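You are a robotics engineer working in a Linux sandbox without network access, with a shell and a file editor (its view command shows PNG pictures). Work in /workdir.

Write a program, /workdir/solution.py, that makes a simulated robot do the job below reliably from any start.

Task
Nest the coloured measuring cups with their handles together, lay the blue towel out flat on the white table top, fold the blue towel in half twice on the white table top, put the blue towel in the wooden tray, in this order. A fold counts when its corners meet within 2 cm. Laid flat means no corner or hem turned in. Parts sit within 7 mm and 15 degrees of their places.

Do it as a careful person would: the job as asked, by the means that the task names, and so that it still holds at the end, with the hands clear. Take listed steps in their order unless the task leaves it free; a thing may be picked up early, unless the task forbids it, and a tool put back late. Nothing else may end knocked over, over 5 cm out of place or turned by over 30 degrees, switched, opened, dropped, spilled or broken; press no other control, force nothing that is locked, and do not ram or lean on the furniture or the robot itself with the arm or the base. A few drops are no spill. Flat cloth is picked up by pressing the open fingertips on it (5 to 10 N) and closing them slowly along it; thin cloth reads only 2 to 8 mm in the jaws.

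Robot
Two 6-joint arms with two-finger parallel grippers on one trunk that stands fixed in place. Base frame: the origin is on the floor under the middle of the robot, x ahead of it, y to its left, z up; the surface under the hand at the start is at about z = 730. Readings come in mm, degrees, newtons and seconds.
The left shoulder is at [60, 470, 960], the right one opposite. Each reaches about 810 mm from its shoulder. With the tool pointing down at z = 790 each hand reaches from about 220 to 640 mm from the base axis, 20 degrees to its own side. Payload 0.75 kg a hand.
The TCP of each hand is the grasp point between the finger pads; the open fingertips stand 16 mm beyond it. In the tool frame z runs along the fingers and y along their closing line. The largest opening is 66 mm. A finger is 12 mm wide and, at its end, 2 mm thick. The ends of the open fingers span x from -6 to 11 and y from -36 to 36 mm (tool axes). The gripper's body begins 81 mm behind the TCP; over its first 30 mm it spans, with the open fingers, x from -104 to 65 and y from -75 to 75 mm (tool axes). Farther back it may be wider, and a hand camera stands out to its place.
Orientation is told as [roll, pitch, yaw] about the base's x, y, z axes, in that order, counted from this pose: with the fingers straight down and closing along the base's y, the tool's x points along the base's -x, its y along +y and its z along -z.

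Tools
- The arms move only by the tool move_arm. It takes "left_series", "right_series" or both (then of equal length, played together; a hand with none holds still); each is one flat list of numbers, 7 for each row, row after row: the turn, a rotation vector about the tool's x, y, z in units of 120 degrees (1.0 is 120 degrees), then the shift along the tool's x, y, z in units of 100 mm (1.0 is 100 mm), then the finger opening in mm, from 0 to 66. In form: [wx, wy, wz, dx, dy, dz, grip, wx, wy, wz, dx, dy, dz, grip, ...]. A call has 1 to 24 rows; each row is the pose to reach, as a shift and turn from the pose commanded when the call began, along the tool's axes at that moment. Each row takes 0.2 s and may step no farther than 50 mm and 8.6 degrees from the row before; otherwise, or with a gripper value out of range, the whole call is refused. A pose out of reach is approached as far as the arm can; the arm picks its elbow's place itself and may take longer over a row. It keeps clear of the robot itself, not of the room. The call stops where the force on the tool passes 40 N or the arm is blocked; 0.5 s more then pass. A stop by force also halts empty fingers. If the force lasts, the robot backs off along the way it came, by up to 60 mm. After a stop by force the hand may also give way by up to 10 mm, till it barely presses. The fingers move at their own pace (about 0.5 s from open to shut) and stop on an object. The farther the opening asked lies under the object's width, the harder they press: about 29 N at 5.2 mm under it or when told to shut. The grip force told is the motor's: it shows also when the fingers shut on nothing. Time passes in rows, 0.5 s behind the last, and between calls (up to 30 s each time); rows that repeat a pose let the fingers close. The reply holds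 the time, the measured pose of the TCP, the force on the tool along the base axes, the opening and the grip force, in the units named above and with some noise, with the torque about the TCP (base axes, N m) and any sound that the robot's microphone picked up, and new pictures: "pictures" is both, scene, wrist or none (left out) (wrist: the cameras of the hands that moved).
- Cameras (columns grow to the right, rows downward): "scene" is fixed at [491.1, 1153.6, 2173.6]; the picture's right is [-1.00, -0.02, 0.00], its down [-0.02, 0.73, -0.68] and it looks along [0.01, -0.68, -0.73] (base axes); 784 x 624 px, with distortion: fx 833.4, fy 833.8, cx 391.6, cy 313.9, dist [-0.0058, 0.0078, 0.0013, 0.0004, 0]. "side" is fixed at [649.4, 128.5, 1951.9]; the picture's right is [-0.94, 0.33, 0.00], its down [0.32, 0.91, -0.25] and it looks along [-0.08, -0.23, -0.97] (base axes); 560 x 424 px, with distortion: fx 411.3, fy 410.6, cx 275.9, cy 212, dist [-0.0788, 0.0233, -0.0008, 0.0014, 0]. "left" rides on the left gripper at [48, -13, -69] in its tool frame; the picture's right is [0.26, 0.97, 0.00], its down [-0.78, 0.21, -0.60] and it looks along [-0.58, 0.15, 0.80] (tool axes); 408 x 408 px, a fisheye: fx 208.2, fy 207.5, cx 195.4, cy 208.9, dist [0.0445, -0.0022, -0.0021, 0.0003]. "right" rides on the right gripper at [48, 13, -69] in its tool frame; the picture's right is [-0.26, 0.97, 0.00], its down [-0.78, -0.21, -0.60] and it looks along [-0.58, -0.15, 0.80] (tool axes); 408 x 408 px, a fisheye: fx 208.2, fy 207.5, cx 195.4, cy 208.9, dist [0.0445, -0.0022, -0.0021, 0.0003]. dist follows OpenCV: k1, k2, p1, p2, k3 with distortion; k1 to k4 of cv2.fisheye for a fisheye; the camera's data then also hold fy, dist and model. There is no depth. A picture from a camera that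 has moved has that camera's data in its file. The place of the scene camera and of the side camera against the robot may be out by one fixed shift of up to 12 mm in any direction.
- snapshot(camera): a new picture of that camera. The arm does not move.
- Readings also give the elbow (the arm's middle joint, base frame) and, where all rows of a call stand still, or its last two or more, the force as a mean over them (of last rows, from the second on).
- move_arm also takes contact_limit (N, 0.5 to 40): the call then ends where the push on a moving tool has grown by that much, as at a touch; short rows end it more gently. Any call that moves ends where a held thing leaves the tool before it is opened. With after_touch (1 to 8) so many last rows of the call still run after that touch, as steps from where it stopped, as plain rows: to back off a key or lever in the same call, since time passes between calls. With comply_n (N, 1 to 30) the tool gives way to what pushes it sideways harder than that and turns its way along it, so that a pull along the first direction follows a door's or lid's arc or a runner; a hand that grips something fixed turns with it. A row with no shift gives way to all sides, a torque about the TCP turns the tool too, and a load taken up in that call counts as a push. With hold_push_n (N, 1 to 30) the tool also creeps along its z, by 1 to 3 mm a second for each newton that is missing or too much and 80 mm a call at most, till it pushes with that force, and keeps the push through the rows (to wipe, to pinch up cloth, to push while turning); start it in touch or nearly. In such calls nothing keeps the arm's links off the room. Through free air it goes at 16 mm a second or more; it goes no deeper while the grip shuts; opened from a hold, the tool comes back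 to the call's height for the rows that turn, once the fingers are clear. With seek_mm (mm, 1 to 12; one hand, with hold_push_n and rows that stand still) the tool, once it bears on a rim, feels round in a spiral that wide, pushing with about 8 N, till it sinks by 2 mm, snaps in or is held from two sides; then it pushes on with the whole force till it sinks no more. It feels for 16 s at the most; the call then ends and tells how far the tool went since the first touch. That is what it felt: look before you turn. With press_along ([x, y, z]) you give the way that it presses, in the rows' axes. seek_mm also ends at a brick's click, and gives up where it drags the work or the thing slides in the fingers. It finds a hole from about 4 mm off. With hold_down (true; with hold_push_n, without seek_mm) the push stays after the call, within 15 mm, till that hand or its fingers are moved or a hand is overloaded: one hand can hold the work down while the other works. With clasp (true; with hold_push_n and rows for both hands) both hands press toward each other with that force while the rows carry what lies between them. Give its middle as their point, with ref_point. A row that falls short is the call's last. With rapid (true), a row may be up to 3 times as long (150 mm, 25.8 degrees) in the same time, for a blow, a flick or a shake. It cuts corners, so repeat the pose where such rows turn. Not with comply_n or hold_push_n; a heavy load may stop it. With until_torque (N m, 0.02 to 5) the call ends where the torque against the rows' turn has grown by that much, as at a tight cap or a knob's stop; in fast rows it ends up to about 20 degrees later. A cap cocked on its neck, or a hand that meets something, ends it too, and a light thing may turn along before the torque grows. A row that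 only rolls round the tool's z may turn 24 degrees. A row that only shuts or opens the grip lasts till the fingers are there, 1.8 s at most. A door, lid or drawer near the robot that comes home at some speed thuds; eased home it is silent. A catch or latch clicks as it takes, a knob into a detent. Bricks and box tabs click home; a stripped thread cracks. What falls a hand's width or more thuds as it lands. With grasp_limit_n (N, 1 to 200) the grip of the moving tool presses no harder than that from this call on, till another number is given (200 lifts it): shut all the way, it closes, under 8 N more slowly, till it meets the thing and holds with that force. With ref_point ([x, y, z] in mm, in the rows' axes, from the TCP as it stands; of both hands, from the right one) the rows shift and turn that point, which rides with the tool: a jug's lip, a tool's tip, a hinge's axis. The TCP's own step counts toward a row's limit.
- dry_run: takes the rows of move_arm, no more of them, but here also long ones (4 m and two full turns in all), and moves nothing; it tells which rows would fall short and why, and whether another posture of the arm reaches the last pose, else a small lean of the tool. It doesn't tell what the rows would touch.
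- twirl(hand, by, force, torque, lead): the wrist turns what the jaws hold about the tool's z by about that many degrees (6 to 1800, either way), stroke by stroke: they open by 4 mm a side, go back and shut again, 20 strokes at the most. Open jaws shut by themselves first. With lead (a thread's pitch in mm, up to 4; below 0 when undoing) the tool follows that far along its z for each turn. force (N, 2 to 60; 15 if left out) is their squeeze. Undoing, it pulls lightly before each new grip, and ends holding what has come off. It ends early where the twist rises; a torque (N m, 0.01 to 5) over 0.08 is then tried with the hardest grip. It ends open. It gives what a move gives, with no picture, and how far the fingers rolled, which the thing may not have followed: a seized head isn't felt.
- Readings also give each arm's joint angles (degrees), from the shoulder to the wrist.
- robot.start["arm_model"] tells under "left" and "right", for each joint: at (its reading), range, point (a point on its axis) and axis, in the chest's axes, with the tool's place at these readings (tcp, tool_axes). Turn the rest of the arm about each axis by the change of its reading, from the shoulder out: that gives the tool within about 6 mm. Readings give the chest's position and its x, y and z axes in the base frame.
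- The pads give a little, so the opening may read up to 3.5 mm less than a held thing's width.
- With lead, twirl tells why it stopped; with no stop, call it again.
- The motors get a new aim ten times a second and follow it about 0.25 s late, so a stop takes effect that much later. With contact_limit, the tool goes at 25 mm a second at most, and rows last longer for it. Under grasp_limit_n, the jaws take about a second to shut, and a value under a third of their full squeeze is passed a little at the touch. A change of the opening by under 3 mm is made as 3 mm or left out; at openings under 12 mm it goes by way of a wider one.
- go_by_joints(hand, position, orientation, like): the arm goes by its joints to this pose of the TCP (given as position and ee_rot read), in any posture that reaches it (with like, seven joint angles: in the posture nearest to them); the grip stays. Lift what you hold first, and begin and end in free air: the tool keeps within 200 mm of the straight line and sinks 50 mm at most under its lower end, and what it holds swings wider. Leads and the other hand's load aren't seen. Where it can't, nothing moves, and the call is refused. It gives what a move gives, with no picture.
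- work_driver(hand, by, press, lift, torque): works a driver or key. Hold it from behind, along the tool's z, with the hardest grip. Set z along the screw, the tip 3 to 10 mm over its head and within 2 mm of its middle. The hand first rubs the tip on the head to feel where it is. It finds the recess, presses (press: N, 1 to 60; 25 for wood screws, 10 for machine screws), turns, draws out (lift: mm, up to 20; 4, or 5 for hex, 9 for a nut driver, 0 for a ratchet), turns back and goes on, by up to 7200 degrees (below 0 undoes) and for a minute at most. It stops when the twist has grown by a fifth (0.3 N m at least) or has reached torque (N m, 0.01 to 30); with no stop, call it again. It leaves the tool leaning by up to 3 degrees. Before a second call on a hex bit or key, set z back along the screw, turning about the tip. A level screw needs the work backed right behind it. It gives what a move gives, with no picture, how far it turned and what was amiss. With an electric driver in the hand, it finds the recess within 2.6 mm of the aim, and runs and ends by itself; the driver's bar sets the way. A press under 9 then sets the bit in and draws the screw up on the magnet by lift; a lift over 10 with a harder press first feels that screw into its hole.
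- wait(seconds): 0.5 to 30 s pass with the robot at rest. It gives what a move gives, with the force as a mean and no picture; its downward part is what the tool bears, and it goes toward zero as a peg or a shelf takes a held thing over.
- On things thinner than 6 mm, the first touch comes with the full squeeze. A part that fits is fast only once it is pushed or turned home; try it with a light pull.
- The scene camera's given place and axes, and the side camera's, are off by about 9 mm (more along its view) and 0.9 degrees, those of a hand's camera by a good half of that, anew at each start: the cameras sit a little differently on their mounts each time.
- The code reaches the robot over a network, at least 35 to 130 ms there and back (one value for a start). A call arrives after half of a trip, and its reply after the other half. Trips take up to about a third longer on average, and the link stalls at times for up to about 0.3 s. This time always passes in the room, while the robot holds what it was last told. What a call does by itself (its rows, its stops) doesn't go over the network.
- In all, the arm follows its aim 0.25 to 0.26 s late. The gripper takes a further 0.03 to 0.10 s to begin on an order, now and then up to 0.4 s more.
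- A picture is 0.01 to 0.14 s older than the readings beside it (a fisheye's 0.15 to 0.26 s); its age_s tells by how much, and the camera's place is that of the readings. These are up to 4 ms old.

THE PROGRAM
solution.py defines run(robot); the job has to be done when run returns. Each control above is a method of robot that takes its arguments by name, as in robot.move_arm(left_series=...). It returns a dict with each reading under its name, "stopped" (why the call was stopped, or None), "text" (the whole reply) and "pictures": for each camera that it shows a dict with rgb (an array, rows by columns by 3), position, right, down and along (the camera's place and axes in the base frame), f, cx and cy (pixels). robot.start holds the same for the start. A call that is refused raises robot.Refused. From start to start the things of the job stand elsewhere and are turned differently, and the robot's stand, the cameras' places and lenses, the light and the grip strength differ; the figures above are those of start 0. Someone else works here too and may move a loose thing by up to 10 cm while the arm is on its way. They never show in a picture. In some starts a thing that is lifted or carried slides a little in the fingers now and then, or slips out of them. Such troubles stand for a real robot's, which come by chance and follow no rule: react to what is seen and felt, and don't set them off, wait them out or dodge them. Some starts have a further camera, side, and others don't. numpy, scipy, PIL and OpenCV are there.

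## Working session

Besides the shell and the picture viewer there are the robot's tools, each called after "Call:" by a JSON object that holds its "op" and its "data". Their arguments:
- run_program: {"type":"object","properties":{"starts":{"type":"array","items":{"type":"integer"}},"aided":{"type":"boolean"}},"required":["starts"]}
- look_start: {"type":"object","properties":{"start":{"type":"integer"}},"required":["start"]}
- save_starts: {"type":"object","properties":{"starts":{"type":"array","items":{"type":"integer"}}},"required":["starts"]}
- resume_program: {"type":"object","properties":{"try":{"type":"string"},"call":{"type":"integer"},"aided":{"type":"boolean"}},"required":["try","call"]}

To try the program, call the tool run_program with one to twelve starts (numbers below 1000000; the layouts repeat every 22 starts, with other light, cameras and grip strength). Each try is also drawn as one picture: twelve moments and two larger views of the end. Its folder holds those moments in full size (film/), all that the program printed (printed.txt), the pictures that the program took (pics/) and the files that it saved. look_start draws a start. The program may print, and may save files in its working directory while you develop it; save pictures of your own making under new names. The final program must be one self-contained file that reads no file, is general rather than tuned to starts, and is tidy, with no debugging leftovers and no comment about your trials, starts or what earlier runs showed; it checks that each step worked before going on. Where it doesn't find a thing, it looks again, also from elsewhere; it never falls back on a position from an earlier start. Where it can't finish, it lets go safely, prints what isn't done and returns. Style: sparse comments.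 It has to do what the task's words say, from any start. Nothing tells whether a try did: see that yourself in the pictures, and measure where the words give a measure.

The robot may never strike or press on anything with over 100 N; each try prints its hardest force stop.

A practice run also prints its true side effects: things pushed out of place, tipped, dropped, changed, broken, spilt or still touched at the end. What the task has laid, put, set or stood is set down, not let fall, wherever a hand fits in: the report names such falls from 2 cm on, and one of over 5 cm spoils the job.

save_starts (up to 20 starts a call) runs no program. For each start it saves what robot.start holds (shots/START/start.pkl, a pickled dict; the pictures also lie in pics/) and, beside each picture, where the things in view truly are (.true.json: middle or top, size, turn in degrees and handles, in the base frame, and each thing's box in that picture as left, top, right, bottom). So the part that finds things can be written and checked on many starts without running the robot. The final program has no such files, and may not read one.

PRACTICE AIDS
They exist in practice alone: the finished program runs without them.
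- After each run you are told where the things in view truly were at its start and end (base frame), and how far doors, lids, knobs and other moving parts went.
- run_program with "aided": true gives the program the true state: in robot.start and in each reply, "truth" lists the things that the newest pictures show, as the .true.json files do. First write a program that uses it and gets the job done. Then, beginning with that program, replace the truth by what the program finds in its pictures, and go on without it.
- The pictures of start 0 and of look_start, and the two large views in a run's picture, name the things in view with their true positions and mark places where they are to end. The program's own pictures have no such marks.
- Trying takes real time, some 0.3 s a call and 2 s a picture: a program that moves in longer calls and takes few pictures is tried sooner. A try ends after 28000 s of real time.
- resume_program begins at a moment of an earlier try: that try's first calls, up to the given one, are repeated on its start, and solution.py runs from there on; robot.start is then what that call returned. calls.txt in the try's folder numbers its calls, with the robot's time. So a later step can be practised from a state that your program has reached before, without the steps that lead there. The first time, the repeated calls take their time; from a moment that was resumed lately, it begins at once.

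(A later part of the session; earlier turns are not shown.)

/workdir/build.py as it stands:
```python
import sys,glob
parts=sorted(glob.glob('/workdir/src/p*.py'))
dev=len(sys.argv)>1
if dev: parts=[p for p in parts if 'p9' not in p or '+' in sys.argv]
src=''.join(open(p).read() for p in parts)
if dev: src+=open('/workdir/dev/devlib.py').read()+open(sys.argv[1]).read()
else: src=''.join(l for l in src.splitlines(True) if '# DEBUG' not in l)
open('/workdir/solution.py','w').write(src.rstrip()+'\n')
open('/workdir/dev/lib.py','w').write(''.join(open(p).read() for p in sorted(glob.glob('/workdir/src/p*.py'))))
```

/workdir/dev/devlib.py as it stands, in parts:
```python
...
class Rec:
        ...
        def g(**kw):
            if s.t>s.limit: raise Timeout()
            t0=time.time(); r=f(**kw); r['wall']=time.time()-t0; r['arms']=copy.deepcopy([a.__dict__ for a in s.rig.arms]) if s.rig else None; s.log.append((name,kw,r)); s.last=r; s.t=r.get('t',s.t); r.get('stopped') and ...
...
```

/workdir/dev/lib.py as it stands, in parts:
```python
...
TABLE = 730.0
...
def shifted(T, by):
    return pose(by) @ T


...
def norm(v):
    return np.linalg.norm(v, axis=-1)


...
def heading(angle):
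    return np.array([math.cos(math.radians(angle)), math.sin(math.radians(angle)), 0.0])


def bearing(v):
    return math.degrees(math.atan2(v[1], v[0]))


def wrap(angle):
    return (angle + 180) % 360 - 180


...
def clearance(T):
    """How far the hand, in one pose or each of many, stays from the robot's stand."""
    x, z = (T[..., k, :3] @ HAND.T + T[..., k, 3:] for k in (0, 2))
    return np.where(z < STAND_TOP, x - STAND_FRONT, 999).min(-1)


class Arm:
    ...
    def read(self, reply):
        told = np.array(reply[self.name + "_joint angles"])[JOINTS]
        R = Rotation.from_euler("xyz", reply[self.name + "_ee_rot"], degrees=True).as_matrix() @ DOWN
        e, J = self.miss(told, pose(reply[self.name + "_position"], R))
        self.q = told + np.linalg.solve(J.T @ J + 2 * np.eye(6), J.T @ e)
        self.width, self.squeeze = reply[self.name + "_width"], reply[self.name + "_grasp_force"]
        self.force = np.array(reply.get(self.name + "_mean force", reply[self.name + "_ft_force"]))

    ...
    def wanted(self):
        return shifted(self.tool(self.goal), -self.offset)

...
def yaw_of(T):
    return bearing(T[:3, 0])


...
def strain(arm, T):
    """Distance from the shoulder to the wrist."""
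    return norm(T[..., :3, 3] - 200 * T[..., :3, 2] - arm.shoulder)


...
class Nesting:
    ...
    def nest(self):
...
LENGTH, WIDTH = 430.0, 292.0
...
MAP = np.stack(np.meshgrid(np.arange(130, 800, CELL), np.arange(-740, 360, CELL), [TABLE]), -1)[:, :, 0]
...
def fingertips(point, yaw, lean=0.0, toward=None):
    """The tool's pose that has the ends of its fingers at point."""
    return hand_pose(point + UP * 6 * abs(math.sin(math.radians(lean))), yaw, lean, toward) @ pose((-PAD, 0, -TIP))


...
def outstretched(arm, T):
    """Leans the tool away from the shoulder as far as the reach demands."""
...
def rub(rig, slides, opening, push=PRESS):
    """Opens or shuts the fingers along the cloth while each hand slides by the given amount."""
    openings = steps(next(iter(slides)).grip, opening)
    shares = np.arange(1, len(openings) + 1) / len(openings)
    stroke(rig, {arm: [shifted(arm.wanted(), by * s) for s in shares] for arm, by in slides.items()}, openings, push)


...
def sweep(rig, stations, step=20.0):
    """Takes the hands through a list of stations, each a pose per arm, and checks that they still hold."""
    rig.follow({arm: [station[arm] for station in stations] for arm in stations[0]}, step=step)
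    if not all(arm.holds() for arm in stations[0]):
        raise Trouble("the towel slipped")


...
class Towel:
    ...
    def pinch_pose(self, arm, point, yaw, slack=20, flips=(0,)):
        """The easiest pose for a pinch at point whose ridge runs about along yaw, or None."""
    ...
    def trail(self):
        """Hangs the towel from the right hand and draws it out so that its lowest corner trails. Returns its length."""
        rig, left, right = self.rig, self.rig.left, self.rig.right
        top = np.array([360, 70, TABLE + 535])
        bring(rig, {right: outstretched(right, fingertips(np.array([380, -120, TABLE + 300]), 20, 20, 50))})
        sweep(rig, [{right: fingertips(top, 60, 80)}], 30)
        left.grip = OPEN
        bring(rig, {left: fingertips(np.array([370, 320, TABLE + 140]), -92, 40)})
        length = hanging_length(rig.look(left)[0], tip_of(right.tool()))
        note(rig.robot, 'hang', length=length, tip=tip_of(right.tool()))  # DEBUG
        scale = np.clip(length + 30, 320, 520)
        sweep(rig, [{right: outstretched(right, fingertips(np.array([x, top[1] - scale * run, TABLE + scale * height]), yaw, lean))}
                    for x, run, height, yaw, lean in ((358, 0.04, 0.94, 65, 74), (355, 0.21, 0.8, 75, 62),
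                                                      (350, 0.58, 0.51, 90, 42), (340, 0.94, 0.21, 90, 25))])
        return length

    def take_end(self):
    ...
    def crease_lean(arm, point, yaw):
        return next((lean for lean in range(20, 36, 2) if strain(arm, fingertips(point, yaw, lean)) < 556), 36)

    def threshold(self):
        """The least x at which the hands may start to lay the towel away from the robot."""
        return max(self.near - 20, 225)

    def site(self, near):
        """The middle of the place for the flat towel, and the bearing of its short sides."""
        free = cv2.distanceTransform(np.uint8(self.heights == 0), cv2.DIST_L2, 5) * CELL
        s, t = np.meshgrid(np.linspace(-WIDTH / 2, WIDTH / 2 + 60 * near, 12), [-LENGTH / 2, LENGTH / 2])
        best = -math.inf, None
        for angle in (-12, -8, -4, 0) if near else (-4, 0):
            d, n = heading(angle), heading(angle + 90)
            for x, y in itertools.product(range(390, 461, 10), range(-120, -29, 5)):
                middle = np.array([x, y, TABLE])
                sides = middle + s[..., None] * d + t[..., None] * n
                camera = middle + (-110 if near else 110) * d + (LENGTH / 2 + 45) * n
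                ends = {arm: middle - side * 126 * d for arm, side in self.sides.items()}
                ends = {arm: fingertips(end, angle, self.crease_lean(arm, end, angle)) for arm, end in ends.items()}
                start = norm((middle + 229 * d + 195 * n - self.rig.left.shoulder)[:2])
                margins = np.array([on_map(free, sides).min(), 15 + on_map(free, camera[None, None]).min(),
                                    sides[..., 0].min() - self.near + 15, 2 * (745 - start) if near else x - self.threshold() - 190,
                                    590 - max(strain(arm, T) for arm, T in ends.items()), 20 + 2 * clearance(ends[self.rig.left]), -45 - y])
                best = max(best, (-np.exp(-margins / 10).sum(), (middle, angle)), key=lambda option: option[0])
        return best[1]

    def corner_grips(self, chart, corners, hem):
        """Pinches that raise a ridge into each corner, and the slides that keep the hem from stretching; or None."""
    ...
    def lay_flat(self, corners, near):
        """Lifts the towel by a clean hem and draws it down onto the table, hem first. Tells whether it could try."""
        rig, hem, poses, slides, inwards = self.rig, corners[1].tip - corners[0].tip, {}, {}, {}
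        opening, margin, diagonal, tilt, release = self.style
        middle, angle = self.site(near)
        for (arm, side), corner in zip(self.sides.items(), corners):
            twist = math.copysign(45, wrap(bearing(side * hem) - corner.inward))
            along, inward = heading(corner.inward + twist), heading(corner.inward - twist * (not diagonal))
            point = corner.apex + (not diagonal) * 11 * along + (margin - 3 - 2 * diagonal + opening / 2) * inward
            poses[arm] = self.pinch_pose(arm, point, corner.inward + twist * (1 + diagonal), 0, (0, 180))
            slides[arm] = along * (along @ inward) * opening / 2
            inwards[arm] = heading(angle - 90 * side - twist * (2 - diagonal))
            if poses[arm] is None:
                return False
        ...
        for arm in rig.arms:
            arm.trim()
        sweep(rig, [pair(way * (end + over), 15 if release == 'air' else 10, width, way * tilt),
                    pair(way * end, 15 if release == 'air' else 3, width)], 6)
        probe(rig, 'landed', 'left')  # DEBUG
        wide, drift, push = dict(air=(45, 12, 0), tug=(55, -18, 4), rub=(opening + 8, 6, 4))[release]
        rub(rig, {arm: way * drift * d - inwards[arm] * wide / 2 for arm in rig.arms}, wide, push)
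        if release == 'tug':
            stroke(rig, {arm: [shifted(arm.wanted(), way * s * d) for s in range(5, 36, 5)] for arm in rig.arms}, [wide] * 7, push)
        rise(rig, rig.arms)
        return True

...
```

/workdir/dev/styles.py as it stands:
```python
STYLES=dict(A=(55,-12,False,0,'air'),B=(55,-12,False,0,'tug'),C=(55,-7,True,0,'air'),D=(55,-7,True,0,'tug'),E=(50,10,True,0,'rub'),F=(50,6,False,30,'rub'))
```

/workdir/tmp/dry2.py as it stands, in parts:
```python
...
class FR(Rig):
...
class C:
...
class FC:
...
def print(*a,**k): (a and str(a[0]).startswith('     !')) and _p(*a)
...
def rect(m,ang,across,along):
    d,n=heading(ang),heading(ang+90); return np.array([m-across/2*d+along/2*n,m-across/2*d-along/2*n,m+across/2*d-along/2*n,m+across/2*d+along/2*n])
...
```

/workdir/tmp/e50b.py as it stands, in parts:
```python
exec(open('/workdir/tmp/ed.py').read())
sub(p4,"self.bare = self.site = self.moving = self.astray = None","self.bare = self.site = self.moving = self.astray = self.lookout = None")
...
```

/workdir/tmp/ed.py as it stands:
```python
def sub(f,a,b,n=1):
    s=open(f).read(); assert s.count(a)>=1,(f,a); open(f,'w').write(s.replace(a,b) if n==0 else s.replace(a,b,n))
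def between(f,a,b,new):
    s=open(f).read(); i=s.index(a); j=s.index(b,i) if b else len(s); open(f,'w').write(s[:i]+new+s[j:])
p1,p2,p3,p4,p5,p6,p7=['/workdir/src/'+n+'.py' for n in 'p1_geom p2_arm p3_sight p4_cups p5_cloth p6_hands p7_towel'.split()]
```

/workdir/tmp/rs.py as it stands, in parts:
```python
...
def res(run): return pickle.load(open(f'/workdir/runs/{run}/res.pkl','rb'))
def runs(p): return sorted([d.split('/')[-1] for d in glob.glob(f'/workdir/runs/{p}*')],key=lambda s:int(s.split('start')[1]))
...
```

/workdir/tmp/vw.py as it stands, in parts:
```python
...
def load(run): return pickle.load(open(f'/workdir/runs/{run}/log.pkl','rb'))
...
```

```bash
cd /workdir && sed -n 48,413p src/p4_cups.py
```

```text
        back, inward = -heading(azimuth + 90 * side), -heading(azimuth)
        self.peek = back * 5 + inward * cup.radius / 2 + UP * 100
        self.aside = back * 15 + inward * (cup.radius + 42) + UP * 80

    def over(self, T):
        return T @ shifted(self.hand, self.peek)

    def beside(self, T):
        return T @ shifted(self.hand, self.aside)


class Nesting:
    def __init__(self, rig):
        self.rig = rig
        self.cups = [Cup(*kind) for kind in CUP_KINDS]
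        self.bare = self.site = self.moving = self.astray = self.lookout = None
        self.settled = False
        self.pinches, self.tried, self.failed, self.rejected = {}, None, [], []
        for cup in self.cups:
            pinches = [Pinch(cup, azimuth, side, lean) for azimuth in range(60, 301, 15) for side in (-1, 1)
                       for lean in (0, 12, -12, 22, 30, 37, 43)]
            still = np.eye(4)
            self.pinches[cup] = pinches, np.array([[p.over(still), p.hand, p.beside(still), p.hand] for p in pinches])

    def survey(self):
        rig, views = self.rig, []
        for arm in rig.arms:
            rig.jump(arm, reach_for(arm, hand_pose(*PARK[arm.name])))
        for arm in rig.arms[::-1]:
            for place in SURVEY[arm.name]:
                go(rig, arm, hand_pose(*place))
                views += rig.look(arm)
            park(rig, arm)
            seat_camera(arm, views[-len(SURVEY[arm.name]):])
        calibrate(rig, self.cups, views)
        self.bare = bare_table(views, self.cups)

    def room_around(self, points, without, reserved=True):
        """Distance of the points from all cups but the given one, and from the place reserved for the nest."""
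        taken = [cup.footprint() for cup in self.cups if cup is not without and cup.pose is not None]
        if reserved and self.site is not None and without is not self.cups[0]:
            taken.append(self.cups[0].footprint(self.site))
        centres, radii = map(np.concatenate, zip(*taken))
        return (norm((np.asarray(points)[..., None, :] - centres)[..., :2]) - radii).min(-1)

    def plan(self, arm, cup, source, target, nesting):
        """The easiest pinch with which the arm can take the cup from source to target, and its cost."""
        pinches, stations = self.pinches[cup]
        stations = np.concatenate([source @ stations[:, :2], target @ stations[:, 2:]], 1)
        strains = strain(arm, stations).max(1)
        fingers = np.array([pinch.outer_finger for pinch in pinches])
        room = self.room_around(carry(source, fingers), cup, reserved=False)
        if not nesting:
            room = np.minimum(room, self.room_around(carry(target, fingers), cup))
        costs = np.array([(abs(pinch.lean) + 0.07 * pinch.handle_hidden) * (1 if nesting else 0.3) for pinch in pinches])
        costs += 0.2 * (strains - 555).clip(0) + (25 - room).clip(0) + 0.002 * strains
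        costs += [25 * self.failed.count((arm, cup, pinch.spot)) for pinch in pinches]
        possible = (strains < 587) & (room > 10) & (clearance(stations).min(1) > 0)
        for k in [k for k in costs.argsort() if possible[k]][:25]:
            qs = [reach_for(arm, T) for T in stations[k]]
            if all(q is not None and arm.room(q) > 2 and q[4] > 12 for q in qs):
                way = [arm.tool(q) @ inv(pinches[k].hand) for q in np.linspace(qs[0], qs[2], 10)[1:]]
                if min(map(cup.nearest, way)) > min(STAND_FRONT + 8, cup.nearest(source)):
                    return costs[k], arm, pinches[k]
        return math.inf, arm, None

    def best_plan(self, cup, source, target, nesting):
        return min((self.plan(arm, cup, source, target, nesting) for arm in self.rig.arms), key=lambda plan: plan[0])

    def seat(self, cup):
        """Where the cup belongs in the next larger one."""
        outer = self.cups[self.cups.index(cup) - 1]
        twist = wrap(yaw_of(self.cups[0].pose) - yaw_of(outer.pose))
        return outer.pose @ pose(UP * FLOOR, turn(UP * twist))

    def way_station(self, cup, goal, nesting):
        """A free place for the cup from which it is easy to take on to goal, and the cost of going by it."""
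        free = cv2.distanceTransform(self.bare, cv2.DIST_L2, 5) * CELL
        spots = GRID[::7, ::7][free[::7, ::7] > cup.radius + 10]
        spots = spots[self.room_around(spots, cup) > cup.radius + 12]
        reaches = np.array([norm((spots - arm.shoulder)[:, :2]) for arm in self.rig.arms])
        far = norm((cup.pose[:3, 3] - self.rig.left.shoulder)[:2]) > 700
        order = reaches[0].clip(500) + far * reaches[1].clip(620) + 0.05 * norm(spots - cup.pose[:3, 3])
        best = math.inf, None
        for count, spot in enumerate(spots[order.argsort()[:60]]):
            for yaw in range(0, 360, 45):
                T = standing(*spot[:2], yaw)
                points, radii = cup.footprint(T)
                if (self.room_around(points, cup) - radii).min() > 12 and on_grid(free, points).min() > 6:
                    cost = self.best_plan(cup, cup.pose, T, False)[0]
                    if cost < best[0]:
                        cost += self.best_plan(cup, T, goal, nesting)[0]
                        best = (cost, T) if cost < best[0] else best
            if best[0] < 12 + count:
                break
        return best

    def in_the_way(self, site):
        """The cups that stand where the largest one would."""
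        points, radii = self.cups[0].footprint(site)
        return [cup for cup in self.cups[1:] if (norm((points[:, None] - cup.footprint()[0])[..., :2])
                                                 - radii[:, None] - cup.footprint()[1]).min() < 12]

    def choose_site(self):
        """A place for the nest by the table's left edge, out of the towel's way."""
        red, left = self.cups[0], self.rig.left
        free = cv2.distanceTransform(self.bare, cv2.DIST_L2, 5) * CELL
        spots = GRID[::5, ::5][free[::5, ::5] > red.radius + 12]
        spots = spots[norm((spots - left.shoulder)[:, :2]) < 550]
        sites = [standing(*spot[:2], yaw) for spot in spots[spots[:, 1] > spots[:, 1].max() - 40]
                 for yaw in range(0, 181, 30)]
        sites = [site for site in sites if all(gap(site, other)[0] > 30 for other in self.rejected)]
        sites.sort(key=lambda site: 20 * len(self.in_the_way(site)) - site[1, 3] - 0.3 * site[0, 3])
        for site in sites[:150]:
            parked = [(cup, cup.pose) for cup in self.in_the_way(site)]
            for cup, _ in parked:
                cup.pose = None
            cost = self.plan(left, red, red.pose, site, False)[0]
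            for cup, T in parked:
                cup.pose = T
            if cost < math.inf:
                return site
        return None

    def stack(self):
        return [cup for cup in self.cups if cup.nested or cup is self.cups[0]]

    def see_nest(self, view):
        """Updates the poses of the nested cups; tells whether the innermost was seen."""
        *outer, top = self.stack()
        before = top.pose
        if not top.locate(view):
            return False
        moved = gap(before, top.pose)[0] > 10
        for cup in outer:
            cup.pose = top.pose @ inv(before) @ cup.pose if moved else cup.pose
            cup.track(view, cup.pose)
        return True

    def search(self, seen, name):
        """Looks from the survey's places in turn until seen accepts a picture."""
        rig = self.rig
        for arm in rig.arms:
            arm.grip = OPEN
            park(rig, *rig.arms)
            for place in SURVEY[arm.name]:
                go(rig, arm, hand_pose(*place))
                if seen(rig.look(arm)[0]):
                    return
        raise Trouble(f"the {name} is not to be seen")

    def pick(self, arm, cup, pinch):
        """Takes the cup by its wall and lifts it."""
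        rig = self.rig
        arm.grip = AJAR
        grasp = cup.pose @ pinch.hand
        rig.move(arm, shifted(grasp, UP * 60), shifted(grasp, UP * 42))
        self.moving = arm, cup, grasp
        rig.lower({arm: grasp}, [24, 13, 0], step=6.5)
        if (arm.tool() - grasp)[2, 3] > 5:
            raise Trouble(f"the fingers did not get round the {cup.name} cup's wall")
        print('  grasp', (arm.tool() - grasp)[:3, 3], arm.offset)  # DEBUG
        rig.fingers([arm], 0, 7)
        if not arm.holds() or arm.width > 6:
            raise Trouble(f"missed the {cup.name} cup")
        rig.move(arm, shifted(grasp, UP * 15), shifted(grasp, UP * 75), step=20)

    def in_hand(self, arm, cup, view, held):
        """The cup's pose in the tool's frame."""
        T, agree = cup.fit(view, arm.tool() @ held, [2, 2, 2, 2, 2, 4], (16, 8, 4, 2.5, 2.5))
        d = inv(arm.tool()) @ T  # DEBUG
        print('  held', agree, d[:3, 3] - held[:3, 3], turn_of(d[:3, :3] @ held[:3, :3].T), arm.width)  # DEBUG
        if agree < 12 or not arm.holds():
            raise Trouble(f"the {cup.name} cup is not in the hand")
        return inv(arm.tool()) @ T

    def set_down(self, arm, cup, pinch, target):
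        rig = self.rig
        go(rig, arm, pinch.beside(target))
        hand = target @ inv(self.in_hand(arm, cup, rig.look(arm)[0], inv(pinch.hand)))
        rig.move(arm, shifted(hand, UP * 70), shifted(hand, UP * 32), step=20)
        rig.lower({arm: hand}, [18, 8, 0.5], step=5)
        cup.pose, cup.shifted = target, True

    def insert(self, arm, cup, pinch):
        """Lowers the held cup into the innermost one and moves both onto the axis of the largest."""
        rig, red, outer = self.rig, self.cups[0], self.stack()[-1]
        go(rig, arm, pinch.beside(self.seat(cup)))
        view = rig.look(arm)[0]
        held = self.in_hand(arm, cup, view, inv(pinch.hand))
        before = outer.pose
        if not self.see_nest(view):
            self.astray = outer
            raise Trouble("the nest is not in its place")
        print('  outer', outer.pose[:3, 3] - before[:3, 3], outer.pose[:3, 3] - red.pose[:3, 3], round(yaw_of(outer.pose)))  # DEBUG
        target = self.seat(cup)
        hand, rim = target @ inv(held), outer.height - FLOOR
        rig.move(arm, shifted(hand, UP * (rim + 38)), shifted(hand, UP * (rim + 29)), step=20)
        rig.lower({arm: hand}, [rim + 17, rim + 8, rim + 5, rim + 2, rim - 10])
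        print('  in', arm.tool()[:3, 3] - hand[:3, 3] - UP * (rim - 10), arm.force)  # DEBUG
        if (arm.tool() - hand)[2, 3] > rim - 5:
            raise Trouble(f"the {cup.name} cup caught on the rim")
        aside = at((red.pose - target)[:2, 3].clip(-7, 7), 0)
        rig.move(arm, shifted(arm.wanted(), UP * (DROP + 16 - rim)), shifted(arm.wanted(), UP * (DROP + 10 - rim) + aside), step=6)
        print('  down', arm.tool()[:3, 3] - hand[:3, 3] - UP * DROP - aside, arm.force)  # DEBUG
        cup.pose, cup.nested, cup.foot = shifted(target, aside), True, outer.foot + FLOOR

    def release(self, arm):
        rig = self.rig
        self.moving = None
        rig.fingers([arm], 14)
        rig.move(arm, shifted(arm.wanted(), UP * 25), step=10)
        arm.grip = OPEN

    def poise(self, arm, point, yaw):
        """Brings the fingertips down to point, closing across yaw; returns the tool's pose there, or None."""
        for lean in (0, 12, -12, 24, -24):
            for flip in (0, 180):
                T = fingertips(point, yaw + flip, lean)
                q = reach_for(arm, shifted(T, UP * 60))
                if q is not None and strain(arm, T) < 578 and arm.room(q) > 4 and q[4] > 12 and clearance(T) > 0:
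                    self.rig.travel({arm: q})
                    self.rig.move(arm, shifted(T, UP * 40))
                    self.rig.lower({arm: T}, [24, 13, 0], step=6.5)
                    return T
        return None

    def adjust(self, askew=ASKEW, aside=ASIDE):
        """Nudges the cups if the innermost handle is off or they are not on one axis. Tells whether it did."""
        rig, arm, stack = self.rig, self.lookout[0], self.stack()
        red, cup = stack[0], stack[-1]
        yaw, twist = yaw_of(red.pose), wrap(yaw_of(cup.pose) - yaw_of(red.pose))
        rim = at(cup.pose[:2, 3], cup.foot + cup.height - 6)
        outermost, innermost = (at((inner.pose - red.pose)[:2, 3], 0) for inner in (stack[1], cup))
        if abs(twist) > 22:
            arm.grip = 0
            bearings = yaw + np.sign(twist) * np.linspace(abs(twist) + 25, 22, 10)
            arc = [rim + (cup.radius + 35) * heading(angle) for angle in bearings]
            T = self.poise(arm, arc[0], bearings.mean())
            if T is not None:
                rig.move(arm, *[shifted(T, point - arc[0]) for point in arc], step=6)
        elif abs(twist) > askew:
            arm.grip = OPEN
            T = self.poise(arm, rim + (cup.radius + 38) * heading(yaw), yaw)
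            if T is not None:
                rig.fingers([arm], 25, 5)
                rig.fingers([arm], 40)
        elif max(norm(outermost), norm(innermost)) > aside:
            # The innermost cup is pushed from within; once their play is used up, it takes the others along.
            off, carried = (outermost, stack[1:]) if norm(outermost) > aside - 1.5 else (innermost, [cup])
            play = sum(outer.radius - WALL - inner.radius for outer, inner in zip(carried, carried[1:]))
            spare, free = min(2, play / 4), cup.radius - WALL - 4.5
            arm.grip = 0
            T = self.poise(arm, rim, bearing(off) + 90)
            if T is not None:
                ends = [spare - play - free, spare + free, 0] if play > 2 else [-play - free, 0]
                rig.move(arm, *[shifted(T, end * unit(off) - innermost) for end in ends], step=3)
        else:
            return False
        rig.move(arm, shifted(arm.wanted(), UP * 40), step=15)
        return T is not None

    def true_up(self, *tolerances):
        """Looks into the nest, and nudges its cups until they sit on one axis with their handles together."""
        (arm, pinch), top = self.lookout, self.stack()[-1]
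        for retries in (3, 2, 1, 0):
            arm.grip = OPEN
            go(self.rig, arm, pinch.over(self.seat(top)))
            if not self.see_nest(self.rig.look(arm)[0]):
                self.astray = top
                raise Trouble(f"the {top.name} cup is not where it was put")
            print('  nest', round(wrap(yaw_of(top.pose) - yaw_of(self.cups[0].pose)), 1), [round(norm((cup.pose - self.cups[0].pose)[:2, 3]), 1) for cup in self.stack()[1:]], len(self.rig.robot.log) - 1)  # DEBUG
            if not (retries and self.adjust(*tolerances)):
                return

    def transfer(self, cup, target=None):
        """Takes the cup to target, or into the nest. Tells whether it did; it does not if the cup has moved."""
        rig = self.rig
        _, arm, pinch = self.best_plan(cup, cup.pose, self.seat(cup) if target is None else target, target is None)
        if pinch is None:
            raise Trouble(f"there is no way to take the {cup.name} cup")
        self.tried = arm, cup, pinch.spot
        other = rig.left if arm is rig.right else rig.right
        if gap(other.wanted(), hand_pose(*PARK[other.name]))[0] > 20:
            park(rig, other)
        arm.grip = OPEN
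        go(rig, arm, pinch.over(cup.pose))
        before = cup.pose
        if not cup.locate(rig.look(arm)[0]):
            self.astray = cup
            raise Trouble(f"the {cup.name} cup is not in its place")
        print(cup.name, arm.name, pinch.lean, cup.pose[:3, 3] - before[:3, 3], 'nest' if target is None else target[:2, 3])  # DEBUG
        if max(gap(before, cup.pose)) > 10:
            return False
        self.pick(arm, cup, pinch)
        if target is None:
            self.insert(arm, cup, pinch)
        else:
            self.set_down(arm, cup, pinch, target)
        self.release(arm)
        if cup.nested:
            self.lookout = arm, pinch
            self.true_up()
            return True
        go(rig, arm, pinch.over(cup.pose))
        if not cup.locate(rig.look(arm)[0]):
            self.astray = cup
            raise Trouble(f"the {cup.name} cup is not where it was put")
        return True

    def advance(self):
        """Takes the next step."""
        red = self.cups[0]
        lost = self.astray or next((cup for cup in self.cups if cup.pose is None), None)
        self.astray = None
        if lost in self.stack()[1:]:
            self.search(self.see_nest, "nest")
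            park(self.rig, *self.rig.arms)
            if self.adjust():
                self.true_up()
        elif lost:
            self.search(lambda view: lost.locate(view, 1000), lost.name + " cup")
        elif not self.settled:
            self.site = self.choose_site() if self.site is None else self.site
            blocking = [] if self.site is None else self.in_the_way(self.site)
            station = self.way_station(blocking[0], self.site, True)[1] if blocking else None
            if station is not None:
                self.transfer(blocking[0], station)
            elif blocking:
                self.rejected.append(self.site)
                self.site = None
            elif self.site is None or self.transfer(red, self.site):
                self.settled, self.site = True, None
        else:
            cup = self.cups[len(self.stack())]
            direct = self.best_plan(cup, cup.pose, self.seat(cup), True)[0]
            limit = 60 if cup.shifted else 18
            cost, station = self.way_station(cup, self.seat(cup), True) if direct > limit else (math.inf, None)
            self.transfer(cup, station if cost < direct + 3 else None)

    def let_go(self):
        """Puts back a cup that is still in the hand, and lifts the hands clear."""
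        rig = self.rig
        if self.moving:
            arm, cup, grasp = self.moving
            if arm.holds() and gap(arm.wanted(), grasp)[0] > 12:
                rig.move(arm, shifted(arm.wanted(), UP * max(0, (grasp - arm.wanted())[2, 3] + 95)), step=20)
                go(rig, arm, shifted(grasp, UP * 95))
                rig.move(arm, shifted(grasp, UP * 32), step=20)
                rig.lower({arm: grasp}, [18, 1], step=5)
            self.release(arm)
        for arm in rig.arms:
            if arm.wanted()[2, 3] < TABLE + 130:
                rig.move(arm, shifted(arm.wanted(), UP * 60))

    def nest(self):
        for _ in range(40):
            if len(self.stack()) == len(self.cups) and not self.astray:
                return
            try:
                self.advance()
            except Trouble as trouble:
                print(trouble)
                self.failed.append(self.tried)
                self.let_go()
        raise Trouble("the cups are not nested")
```

```bash
cd /workdir && python3 - <<'E'
exec(open('/workdir/tmp/ed.py').read())
sub(p7,"top = np.array([360, 70, TABLE + 535])","top = np.array([360, 88, TABLE + 535])")
sub(p7,"""        sweep(rig, [{right: outstretched(right, fingertips(np.array([x, top[1] - scale * run, TABLE + scale * height]), yaw, lean))}
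""","""        sweep(rig, [{right: fingertips(np.array([x, top[1] - scale * run, TABLE + scale * height]), yaw, lean)}
""")
E
python3 build.py dev/e1.py >/dev/null; timeout 550 python3 tmp/dry2.py 2>&1 | cut -c1-230 | awk '{k=$1" "$2" "$3; if ($1=="!" && c[k]++>=1) next; if ($1=="==") delete c; print}' | head -90
```

```text
== 255 (550, 240) (555, -499, -3) mid -98.0 site (array([440., -80., 730.]), -4) (array([460., -85., 730.]), -4)
     ! double290 right tip [ 356.   76. 1275.] wrist [ 251. -108. 1308.] q [61. 10. 67. -0. 20.  1.] step 45 touch False
     ! nearA left tip [ 706.  106. 1042.] wrist [ 529.  203. 1114.] q [ 29.  40.  56.   2.  11. -61.] step 9 touch False
     ! nearB left tip [ 706.  106. 1042.] wrist [ 529.  203. 1114.] q [ 29.  40.  56.   2.  11. -61.] step 9 touch False
     ! nearC left tip [ 693.   88. 1026.] wrist [ 521.  189. 1104.] q [  31.   41.   58.    2.   11. -104.] step 7 touch False
     ! nearD left tip [ 693.   88. 1026.] wrist [ 521.  189. 1104.] q [  31.   41.   58.    2.   11. -104.] step 6 touch False
     ! farE left tip [582.  79. 743.] wrist [508. 137. 936.] q [ 36.  58.  58.   3.  37. 139.] step 3 touch True
     ! nearF left tip [ 704.  107. 1001.] wrist [ 532.  201. 1088.] q [ 29.  42.  58.   2.  11. -61.] step 7 touch False
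     ! fold1 left tip [318. -80. 772.] wrist [205. -65. 953.] q [ 74.  55.  60. -34.  55.  93.] step 14 touch False
     ! stow right tip [ 560. -543.  749.] wrist [ 558. -615.  951.] q [-18.  50.  73.  25.  63. -31.] step 1 touch True
   double290:41 double490:108 rough1:32 rough2:32 nearA:33 farA:0NO nearB:36 farB:0NO nearC:34 farC:0NO nearD:37 farD:0NO nearE:34 farE:34 nearF:33 farF:0NO views:10 fold1:30 fold1:30 fold2:27 stow:36
== 205 (530, 270) (493, -441, 8) mid -55.0 site (array([450., -70., 730.]), 0) (array([450., -70., 730.]), 0)
     ! double290 right tip [ 356.   76. 1275.] wrist [ 251. -108. 1308.] q [61. 10. 67. -0. 20.  1.] step 45 touch False
     ! farE right tip [ 580. -265.  733.] wrist [ 581. -263.  948.] q [ 20.  58.  56.   4.  65. -27.] step 1 touch True
     ! fold1 left tip [327. -79. 773.] wrist [202. -71. 946.] q [ 75.  57.  58. -39.  58.  99.] step 15 touch False
     ! stow right tip [ 507. -484.  749.] wrist [ 515. -555.  951.] q [-12.  41.  91.  27.  55. -37.] step 1 touch True
   double290:41 double490:108 rough1:32 rough2:32 nearA:33 farA:0NO nearB:36 farB:0NO nearC:34 farC:0NO nearD:37 farD:0NO nearE:34 farE:35 nearF:33 farF:0NO views:10 fold1:30 fold1:30 fold2:27 stow:35
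== 205 (400, 280) (370, -454, 5) mid -55.0 site (array([430., -75., 730.]), -4) (array([450., -80., 730.]), -4)
     ! double290 right tip [ 356.   76. 1275.] wrist [ 251. -108. 1308.] q [61. 10. 67. -0. 20.  1.] step 45 touch False
   farB TROUBLE the left hand cannot reach [598. 112. 747.]
     ! nearC left tip [ 694.   92. 1052.] wrist [ 519.  193. 1124.] q [  30.   39.   57.    2.   12. -105.] step 9 touch False
     ! nearD left tip [ 694.   92. 1052.] wrist [ 519.  193. 1124.] q [  30.   39.   57.    2.   12. -105.] step 9 touch False
     ! farF right tip [ 533. -286.  756.] wrist [ 423. -278.  940.] q [ 27.  35. 106. -50.  18. -13.] step 24 touch False
     ! fold1 left tip [308. -75. 771.] wrist [221. -61. 967.] q [ 72.  54.  60. -24.  56.  85.] step 14 touch False
     ! stow right tip [ 382. -498.  750.] wrist [ 383. -570.  952.] q [-19.  26. 123.  33.  41. -47.] step 1 touch True
   double290:41 double490:108 rough1:32 rough2:32 nearA:33 farA:33 nearB:36 nearC:34 farC:32 nearD:37 farD:35 nearE:34 farE:32 nearF:33 farF:33 views:10 fold1:30 fold1:30 fold2:27 stow:35
== 255 (520, 180) (458, -545, 1) mid -130.0 site (array([ 440., -100.,  730.]), -4) (array([ 460., -105.,  730.]), -4)
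     ! double290 right tip [ 356.   76. 1275.] wrist [ 251. -108. 1308.] q [61. 10. 67. -0. 20.  1.] step 45 touch False
     ! rough1 left tip [507.  85. 731.] wrist [518. 123. 942.] q [ 36.  62.  50.  13.  64. 108.] step 0 touch True
     ! fold1 left tip [ 318. -102.  774.] wrist [187. -73. 941.] q [ 76.  58.  58. -42.  53. 101.] step 14 touch False
     ! stow right tip [ 466. -590.  751.] wrist [ 466. -661.  954.] q [-27.  39.  95.  25.  56. -44.] step 1 touch True
   double290:42 double490:108 rough1:31 rough2:32 nearA:32 farA:0NO nearB:35 farB:0NO nearC:34 farC:0NO nearD:37 farD:0NO nearE:33 farE:0NO nearF:33 farF:0NO views:11 fold1:30 fold1:30 fold2:27 stow:36
== 205 (290, 230) (369, -524, -6) mid -114.0 site (array([440., -80., 730.]), -4) (array([460., -85., 730.]), -4)
     ! double290 right tip [ 356.   76. 1275.] wrist [ 251. -108. 1308.] q [61. 10. 67. -0. 20.  1.] step 45 touch False
     ! nearA left tip [ 706.  106. 1042.] wrist [ 529.  203. 1114.] q [ 29.  40.  56.   2.  11. -61.] step 9 touch False
     ! nearB left tip [ 706.  106. 1042.] wrist [ 529.  203. 1114.] q [ 29.  40.  56.   2.  11. -61.] step 9 touch False
     ! nearC left tip [ 693.   88. 1026.] wrist [ 521.  189. 1104.] q [  31.   41.   58.    2.   11. -104.] step 7 touch False
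     ! nearD left tip [ 693.   88. 1026.] wrist [ 521.  189. 1104.] q [  31.   41.   58.    2.   11. -104.] step 6 touch False
     ! nearF left tip [ 704.  107. 1001.] wrist [ 532.  201. 1088.] q [ 29.  42.  58.   2.  11. -61.] step 7 touch False
     ! farF right tip [ 543. -291.  757.] wrist [ 432. -283.  940.] q [ 25.  36. 104. -47.  18. -17.] step 23 touch False
     ! fold1 left tip [318. -80. 772.] wrist [205. -65. 953.] q [ 74.  55.  60. -34.  55.  93.] step 14 touch False
     ! stow right tip [ 372. -570.  753.] wrist [ 363. -640.  955.] q [-31.  26. 121.  30.  43. -48.] step 0 touch True
   double290:42 double490:108 rough1:32 rough2:32 nearA:33 farA:0NO nearB:36 farB:0NO nearC:34 farC:32 nearD:38 farD:35 nearE:34 farE:32 nearF:33 farF:33 views:10 fold1:30 fold1:30 fold2:27 stow:36
== 155 (500, 230) (431, -489, 11) mid -89.0 site (array([440., -80., 730.]), -4) (array([460., -85., 730.]), -4)
     ! double290 right tip [ 356.   76. 1275.] wrist [ 251. -108. 1308.] q [61. 10. 67. -0. 20.  1.] step 45 touch False
     ! nearA left tip [ 706.  106. 1042.] wrist [ 529.  203. 1114.] q [ 29.  40.  56.   2.  11. -61.] step 9 touch False
     ! nearB left tip [ 706.  106. 1042.] wrist [ 529.  203. 1114.] q [ 29.  40.  56.   2.  11. -61.] step 9 touch False
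     ! nearC left tip [ 693.   88. 1026.] wrist [ 521.  189. 1104.] q [  31.   41.   58.    2.   11. -104.] step 7 touch False
     ! nearD left tip [ 693.   88. 1026.] wrist [ 521.  189. 1104.] q [  31.   41.   58.    2.   11. -104.] step 6 touch False
     ! nearF left tip [ 704.  107. 1001.] wrist [ 532.  201. 1088.] q [ 29.  42.  58.   2.  11. -61.] step 7 touch False
     ! fold1 left tip [318. -80. 772.] wrist [205. -65. 953.] q [ 74.  55.  60. -34.  55.  93.] step 14 touch False
     ! stow right tip [ 447. -533.  751.] wrist [ 456. -603.  953.] q [-20.  35. 103.  26.  52. -47.] step 1 touch True
   double290:41 double490:108 rough1:32 rough2:32 nearA:33 farA:0NO nearB:36 farB:0NO nearC:34 farC:0NO nearD:37 farD:0NO nearE:34 farE:0NO nearF:33 farF:0NO views:10 fold1:30 fold1:30 fold2:27 stow:35
```

```bash
cd /workdir && grep -n "def site" -A24 src_049/p7_towel.py; cat tmp/rs.py | head -60
```

```text
230:    def site(self):
231-        """The middle of the place for the flat towel, and the bearing of its short sides."""
232-        free = cv2.distanceTransform(np.uint8(self.heights == 0), cv2.DIST_L2, 5) * CELL
233-        s, t = np.meshgrid(np.linspace(-WIDTH / 2, WIDTH / 2 + 60, 12), [-LENGTH / 2, LENGTH / 2])
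234-        best = -math.inf, None
235-        for angle in (-12, -8, -4, 0):
236-            d, n = heading(angle), heading(angle + 90)
237-            for x in range(390, 461, 10):
238-                for y in range(-120, -29, 5):
239-                    middle = np.array([x, y, TABLE])
240-                    sides = middle + s[..., None] * d + t[..., None] * n
241-                    ends = {arm: self.crease_pose(arm, middle - side * 126 * d, angle) for arm, side in self.sides.items()}
242-                    reach = max(strain(arm, T) for arm, T in ends.items())
243-                    start = norm((middle + 229 * d + 195 * n - self.rig.left.shoulder)[:2])
244-                    margins = np.array([on_map(free, sides).min(), sides[..., 0].min() - self.near + 15, 590 - reach,
245-                                        2 * (745 - start), 20 + 2 * clearance(ends[self.rig.left]), -45 - y])
246-                    best = max(best, (-np.exp(-margins / 10).sum(), (middle, angle)), key=lambda option: option[0])
247-        return best[1]
248-
249-    def hem_grips(self, corners):
250-        """Pinches by two square corners that raise one ridge along the hem between them, or None."""
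251-        hem, poses = bearing(corners[1].tip - corners[0].tip), {}
252-        opening, margin = self.style
253-        for (arm, side), corner in zip(self.sides.items(), corners):
254-            twist = math.copysign(45, wrap(hem + 90 - 90 * side - corner.inward))
exec(open('/workdir/tmp/vw.py').read())
import glob
def res(run): return pickle.load(open(f'/workdir/runs/{run}/res.pkl','rb'))
def runs(p): return sorted([d.split('/')[-1] for d in glob.glob(f'/workdir/runs/{p}*')],key=lambda s:int(s.split('start')[1]))
def pic(log,call,cam):
    for j in range(call,call-4,-1):
        n,k,r=log[j]
        if n=='snapshot' and k['camera']==cam: return r['pictures'][cam]
def crop(p,centre,half,size):
    v=View(p); u=v.project(np.array(centre,float)); u=u.round().astype(int); im=np.pad(v.rgb,((200,200),(200,200),(0,0)))[u[1]+200-half:u[1]+200+half,u[0]+200-half:u[0]+200+half,::-1]
    return np.ascontiguousarray(cv2.resize(im,(size,size),interpolation=cv2.INTER_CUBIC))
def sheet(ims,cols,name='m'):
    ims=list(ims)
    while len(ims)%cols: ims.append(0*ims[0])
    cv2.imwrite(f'/workdir/tmp/{name}.png',np.vstack([np.hstack(ims[i:i+cols]) for i in range(0,len(ims),cols)]))
def label(im,s,y=18,c=(0,0,220)): cv2.putText(im,s,(4,y),0,0.55,c,2); return im
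```

```bash
cd /workdir && python3 - <<'E' 2>&1 | cut -c1-260
exec(open('/workdir/tmp/rs.py').read())
for run in runs('049'):
    R=res(run); st=pickle.load(open(f'runs/{run}/state.pkl','rb')); nest=st['cups'][0]['pose']
    f=[np.array(r['o']['own_corners']).mean(0)[:2].round().astype(int).tolist() for r in R if r['label']=='scan' and r['used'] is not None and not r['used'][0] and r['o']]
    seq=''.join('-' if r['used'] is None else 'A' if r['used'][0] else 'F' for r in R if r['label']=='scan')
    print(run[4:],nest[:2,3].round(),round(yaw_of(nest)),f[:2],seq)
E
```

```text
start2 [391. 290.] 0 [] --------
start8 [421. 281.] -1 [[418, -63], [386, -54]] ---------A-FA-FA------A-A-
start9 [431. 280.] 61 [[408, -75], [403, -98]] --AFFFA-----F-FAA-AFF-AAFF-AFAA-
start11 [441. 252.] 0 [[425, -82], [440, -72]] ----A----------AFA---A-AFA-A
start12 [511. 289.] 41 [[403, -77], [408, -81]] ----AA-AFAFA--AF-F-AF--A--FA-AA
start13 [521. 178.] 34 [[439, -74], [400, -105]] ----AFFFFA-----F-------A-F-
start14 [531. 257.] 3 [] --------
start15 [549. 271.] -6 [[416, -86], [426, -74]] -------------AAF--FFF--A
start18 [353. 237.] 0 [[416, -79], [441, -79]] ------A--FFF----A----A-F------
start19 [290. 229.] 0 [[470, -84], [434, -84]] --A-AAFA--AF-AFA--F--------
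start20 [551. 241.] 62 [[435, -82], [442, -89]] -----A-AFFA--AFA--------A-AAAFAF
start21 [490. 151.] -2 [] ---AA---------------
```

```bash
cd /workdir && cat > tmp/si.py <<'E'
src=open('/workdir/tmp/dry2.py').read().split("cases=[")[0]; exec(src)
rig=FR(); tw_=Towel(rig,[]); tw_.heights=np.zeros(MAP.shape[:2],np.float32); L=rig.left
def hemgrip(arm,side,corner,hem,style):
    opening,margin,diagonal,tilt,release=style
    twist = math.copysign(45, wrap(bearing(side * hem) - corner.inward))
    along, inward = heading(corner.inward + twist), heading(corner.inward - twist * (not diagonal))
    point = corner.apex + (not diagonal) * 11 * along + (margin - 3 - 2 * diagonal + opening / 2) * inward
    T=tw_.pinch_pose(arm, point, corner.inward + twist * (1 + diagonal), 0, (0, 180))
    return '--' if T is None else '%2d'%round(math.degrees(math.acos(-T[2,2])))
for ang in (-8,-4,0,4):
  for y in (-100,-80,-60):
    row=[]
    for x in (400,415,430,445):
        m=np.array([x,y,TABLE]); d=heading(ang); b=rect(m,ang,285,423); e=m-126*d; lean=tw_.crease_lean(L,e,ang); T=fingertips(e,ang,lean)
        c=C(b[3],ang-135); g=tw_.corner_grips(FC(),{L:c},b[2]-b[3])
        row.append(f"x{x} lean{lean} s{strain(L,T):.0f} c{clearance(T):3.0f} A{hemgrip(L,1,c,b[2]-b[3],STYLES['A'])} C{hemgrip(L,1,c,b[2]-b[3],STYLES['C'])} R{'--' if g is None else '%2d'%round(math.degrees(math.acos(-g[0][L][2,2])))}")
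    _p(f'{ang:3d} {y:4d}',' | '.join(row))
E
python3 tmp/si.py
```

```text
 -8 -100 x400 lean26 s555 c-17 A-- C28 R28 | x415 lean30 s554 c -9 A-- C28 R35 | x430 lean32 s555 c  3 A-- C35 R35 | x445 lean36 s555 c 11 A-- C35 R--
 -8  -80 x400 lean20 s543 c -5 A35 C20 R20 | x415 lean20 s547 c 10 A-- C28 R28 | x430 lean20 s552 c 25 A-- C28 R35 | x445 lean22 s553 c 36 A-- C35 R35
 -8  -60 x400 lean20 s524 c -5 A28 C20 R20 | x415 lean20 s528 c 10 A35 C20 R20 | x430 lean20 s533 c 25 A-- C28 R28 | x445 lean20 s538 c 40 A-- C28 R35
 -4 -100 x400 lean36 s562 c-36 A28 C20 R28 | x415 lean36 s565 c-21 A35 C20 R28 | x430 lean36 s568 c -6 A-- C28 R28 | x445 lean36 s571 c  9 A-- C28 R35
 -4  -80 x400 lean20 s556 c -7 A20 C20 R20 | x415 lean24 s555 c  0 A28 C20 R20 | x430 lean28 s555 c  8 A35 C20 R28 | x445 lean32 s555 c 16 A-- C28 R28
 -4  -60 x400 lean20 s536 c -7 A10 C10 R10 | x415 lean20 s541 c  8 A20 C20 R20 | x430 lean20 s545 c 23 A28 C20 R20 | x445 lean20 s550 c 38 A-- C20 R28
  0 -100 x400 lean36 s579 c-36 A20 C10 R20 | x415 lean36 s582 c-21 A20 C20 R20 | x430 lean36 s585 c -6 A28 C20 R28 | x445 lean36 s588 c  9 A35 C28 R28
  0  -80 x400 lean36 s560 c-36 A10 C10 R10 | x415 lean36 s562 c-21 A20 C10 R20 | x430 lean36 s565 c -6 A20 C20 R20 | x445 lean36 s569 c  9 A28 C20 R28
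  0  -60 x400 lean20 s550 c -7 A10 C10 R 0 | x415 lean20 s554 c  8 A20 C10 R10 | x430 lean24 s554 c 15 A20 C10 R20 | x445 lean28 s555 c 22 A20 C20 R20
  4 -100 x400 lean36 s597 c-36 A10 C10 R10 | x415 lean36 s599 c-21 A20 C10 R20 | x430 lean36 s602 c -6 A20 C20 R20 | x445 lean36 s605 c  9 A28 C20 R28
  4  -80 x400 lean36 s577 c-36 A10 C10 R 0 | x415 lean36 s579 c-21 A10 C10 R10 | x430 lean36 s582 c -6 A20 C10 R20 | x445 lean36 s586 c  9 A28 C20 R20
  4  -60 x400 lean36 s557 c-36 A 0 C 0 R 0 | x415 lean36 s560 c-21 A10 C10 R 0 | x430 lean36 s563 c -6 A10 C10 R10 | x445 lean36 s566 c  9 A20 C10 R20
```

```bash
cd /workdir && python3 - <<'E'
exec(open('/workdir/tmp/ed.py').read())
between(p7,"        sweep(rig, [{right: fingertips(np.array([x, top[1] - scale","        return length\n",
"""        sweep(rig, [{right: outstretched(right, fingertips(np.array([x, top[1] - scale * run, TABLE + scale * height]), yaw, 22))}
                    for x, run, height, yaw in ((358, 0.04, 0.94, 65), (355, 0.21, 0.8, 75), (350, 0.58, 0.51, 90), (340, 0.94, 0.21, 90))])
""")
sub(p7,"""                start = norm((middle + 229 * d + 195 * n - self.rig.left.shoulder)[:2])
""","""                far_corner = norm((middle + WIDTH / 2 * d + LENGTH / 2 * n - self.rig.left.shoulder)[:2])
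""")
sub(p7,"sides[..., 0].min() - self.near + 15, 2 * (745 - start) if near else x - self.threshold() - 190,","sides[..., 0].min() - self.near + 15, 655 - far_corner, 99 if near else x - self.threshold() - 180,")
sub(p7,"< 740)","< 735)")
sub(p7,"        middle, angle = self.site(near)\n","        tilt *= near\n        middle, angle = self.site(near)\n")
sub(p7,"[shifted(arm.wanted(), way * s * d) for s in range(5, 36, 5)]","[outstretched(arm, shifted(arm.wanted(), way * s * d)) for s in range(5, 36, 5)]")
sub(p6,"{arm: [shifted(arm.wanted(), by * s) for s in shares] for arm, by in slides.items()}","{arm: [shifted(arm.wanted(), by * s) for s in shares] for arm, by in slides.items()}")
E
python3 build.py dev/e1.py >/dev/null; timeout 550 python3 tmp/dry2.py 2>&1 | cut -c1-250 | awk '{k=$1" "$2" "$3; if ($1=="!" && (c[k]++>=1 || $2=="stow" || $2=="fold1")) next; if ($1=="==") delete c; print}' | head -90
```

```text
== 255 (550, 240) (555, -499, -3) mid -98.0 site (array([430., -75., 730.]), -4) (array([450., -75., 730.]), 0)
     ! farE left tip [572. 114. 732.] wrist [524. 152. 938.] q [ 34.  59.  55.   4.  48. 137.] step 1 touch True
   double290:41 double490:108 rough1:32 rough2:32 nearA:33 farA:0NO nearB:36 farB:0NO nearC:33 farC:0NO nearD:37 farD:0NO nearE:34 farE:34 nearF:33 farF:0NO views:10 fold1:30 fold1:30 fold2:27 stow:36
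== 205 (530, 270) (493, -441, 8) mid -55.0 site (array([430., -65., 730.]), 0) (array([450., -70., 730.]), 0)
     ! farE right tip [ 580. -265.  733.] wrist [ 581. -263.  948.] q [ 20.  58.  56.   4.  65. -27.] step 1 touch True
   double290:41 double490:108 rough1:32 rough2:32 nearA:33 farA:0NO nearB:36 farB:0NO nearC:34 farC:0NO nearD:37 farD:0NO nearE:34 farE:31 nearF:33 farF:32 views:10 fold1:30 fold1:30 fold2:27 stow:35
== 205 (400, 280) (370, -454, 5) mid -55.0 site (array([420., -70., 730.]), -4) (array([450., -70., 730.]), 0)
   double290:41 double490:108 rough1:32 rough2:32 nearA:33 farA:33 nearB:36 farB:36 nearC:34 farC:32 nearD:37 farD:35 nearE:34 farE:32 nearF:33 farF:32 views:10 fold1:30 fold1:30 fold2:27 stow:35
== 255 (520, 180) (458, -545, 1) mid -130.0 site (array([450., -70., 730.]), 0) (array([450., -70., 730.]), 0)
     ! rough1 left tip [507.  85. 731.] wrist [518. 123. 942.] q [ 36.  62.  50.  13.  64. 108.] step 0 touch True
   double290:42 double490:108 rough1:31 rough2:32 nearA:33 farA:0NO nearB:36 farB:0NO nearC:34 farC:0NO nearD:37 farD:0NO nearE:34 farE:0NO nearF:33 farF:0NO views:13 fold1:30 fold1:30 fold2:27 stow:36
== 205 (290, 230) (369, -524, -6) mid -114.0 site (array([450., -75., 730.]), 0) (array([450., -75., 730.]), 0)
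     ! nearD left tip [334. 123. 746.] wrist [328. 126. 960.] q [ 51.  35. 100.   2.  41. -80.] step 1 touch True
   double290:42 double490:108 rough1:32 rough2:32 nearA:33 farA:32 nearB:36 farB:35 nearC:34 farC:31 nearD:37 farD:35 nearE:34 farE:32 nearF:33 farF:32 views:10 fold1:30 fold1:30 fold2:27 stow:36
== 155 (500, 230) (431, -489, 11) mid -89.0 site (array([420., -75., 730.]), -4) (array([430., -75., 730.]), -4)
     ! farE left tip [548.  92. 733.] wrist [506. 127. 940.] q [ 37.  59.  56.   3.  49. 140.] step 1 touch True
   double290:41 double490:108 rough1:32 rough2:32 nearA:33 farA:0NO nearB:36 farB:0NO nearC:34 farC:0NO nearD:37 farD:0NO nearE:35 farE:34 nearF:33 farF:0NO views:10 fold1:30 fold1:30 fold2:27 stow:35
```

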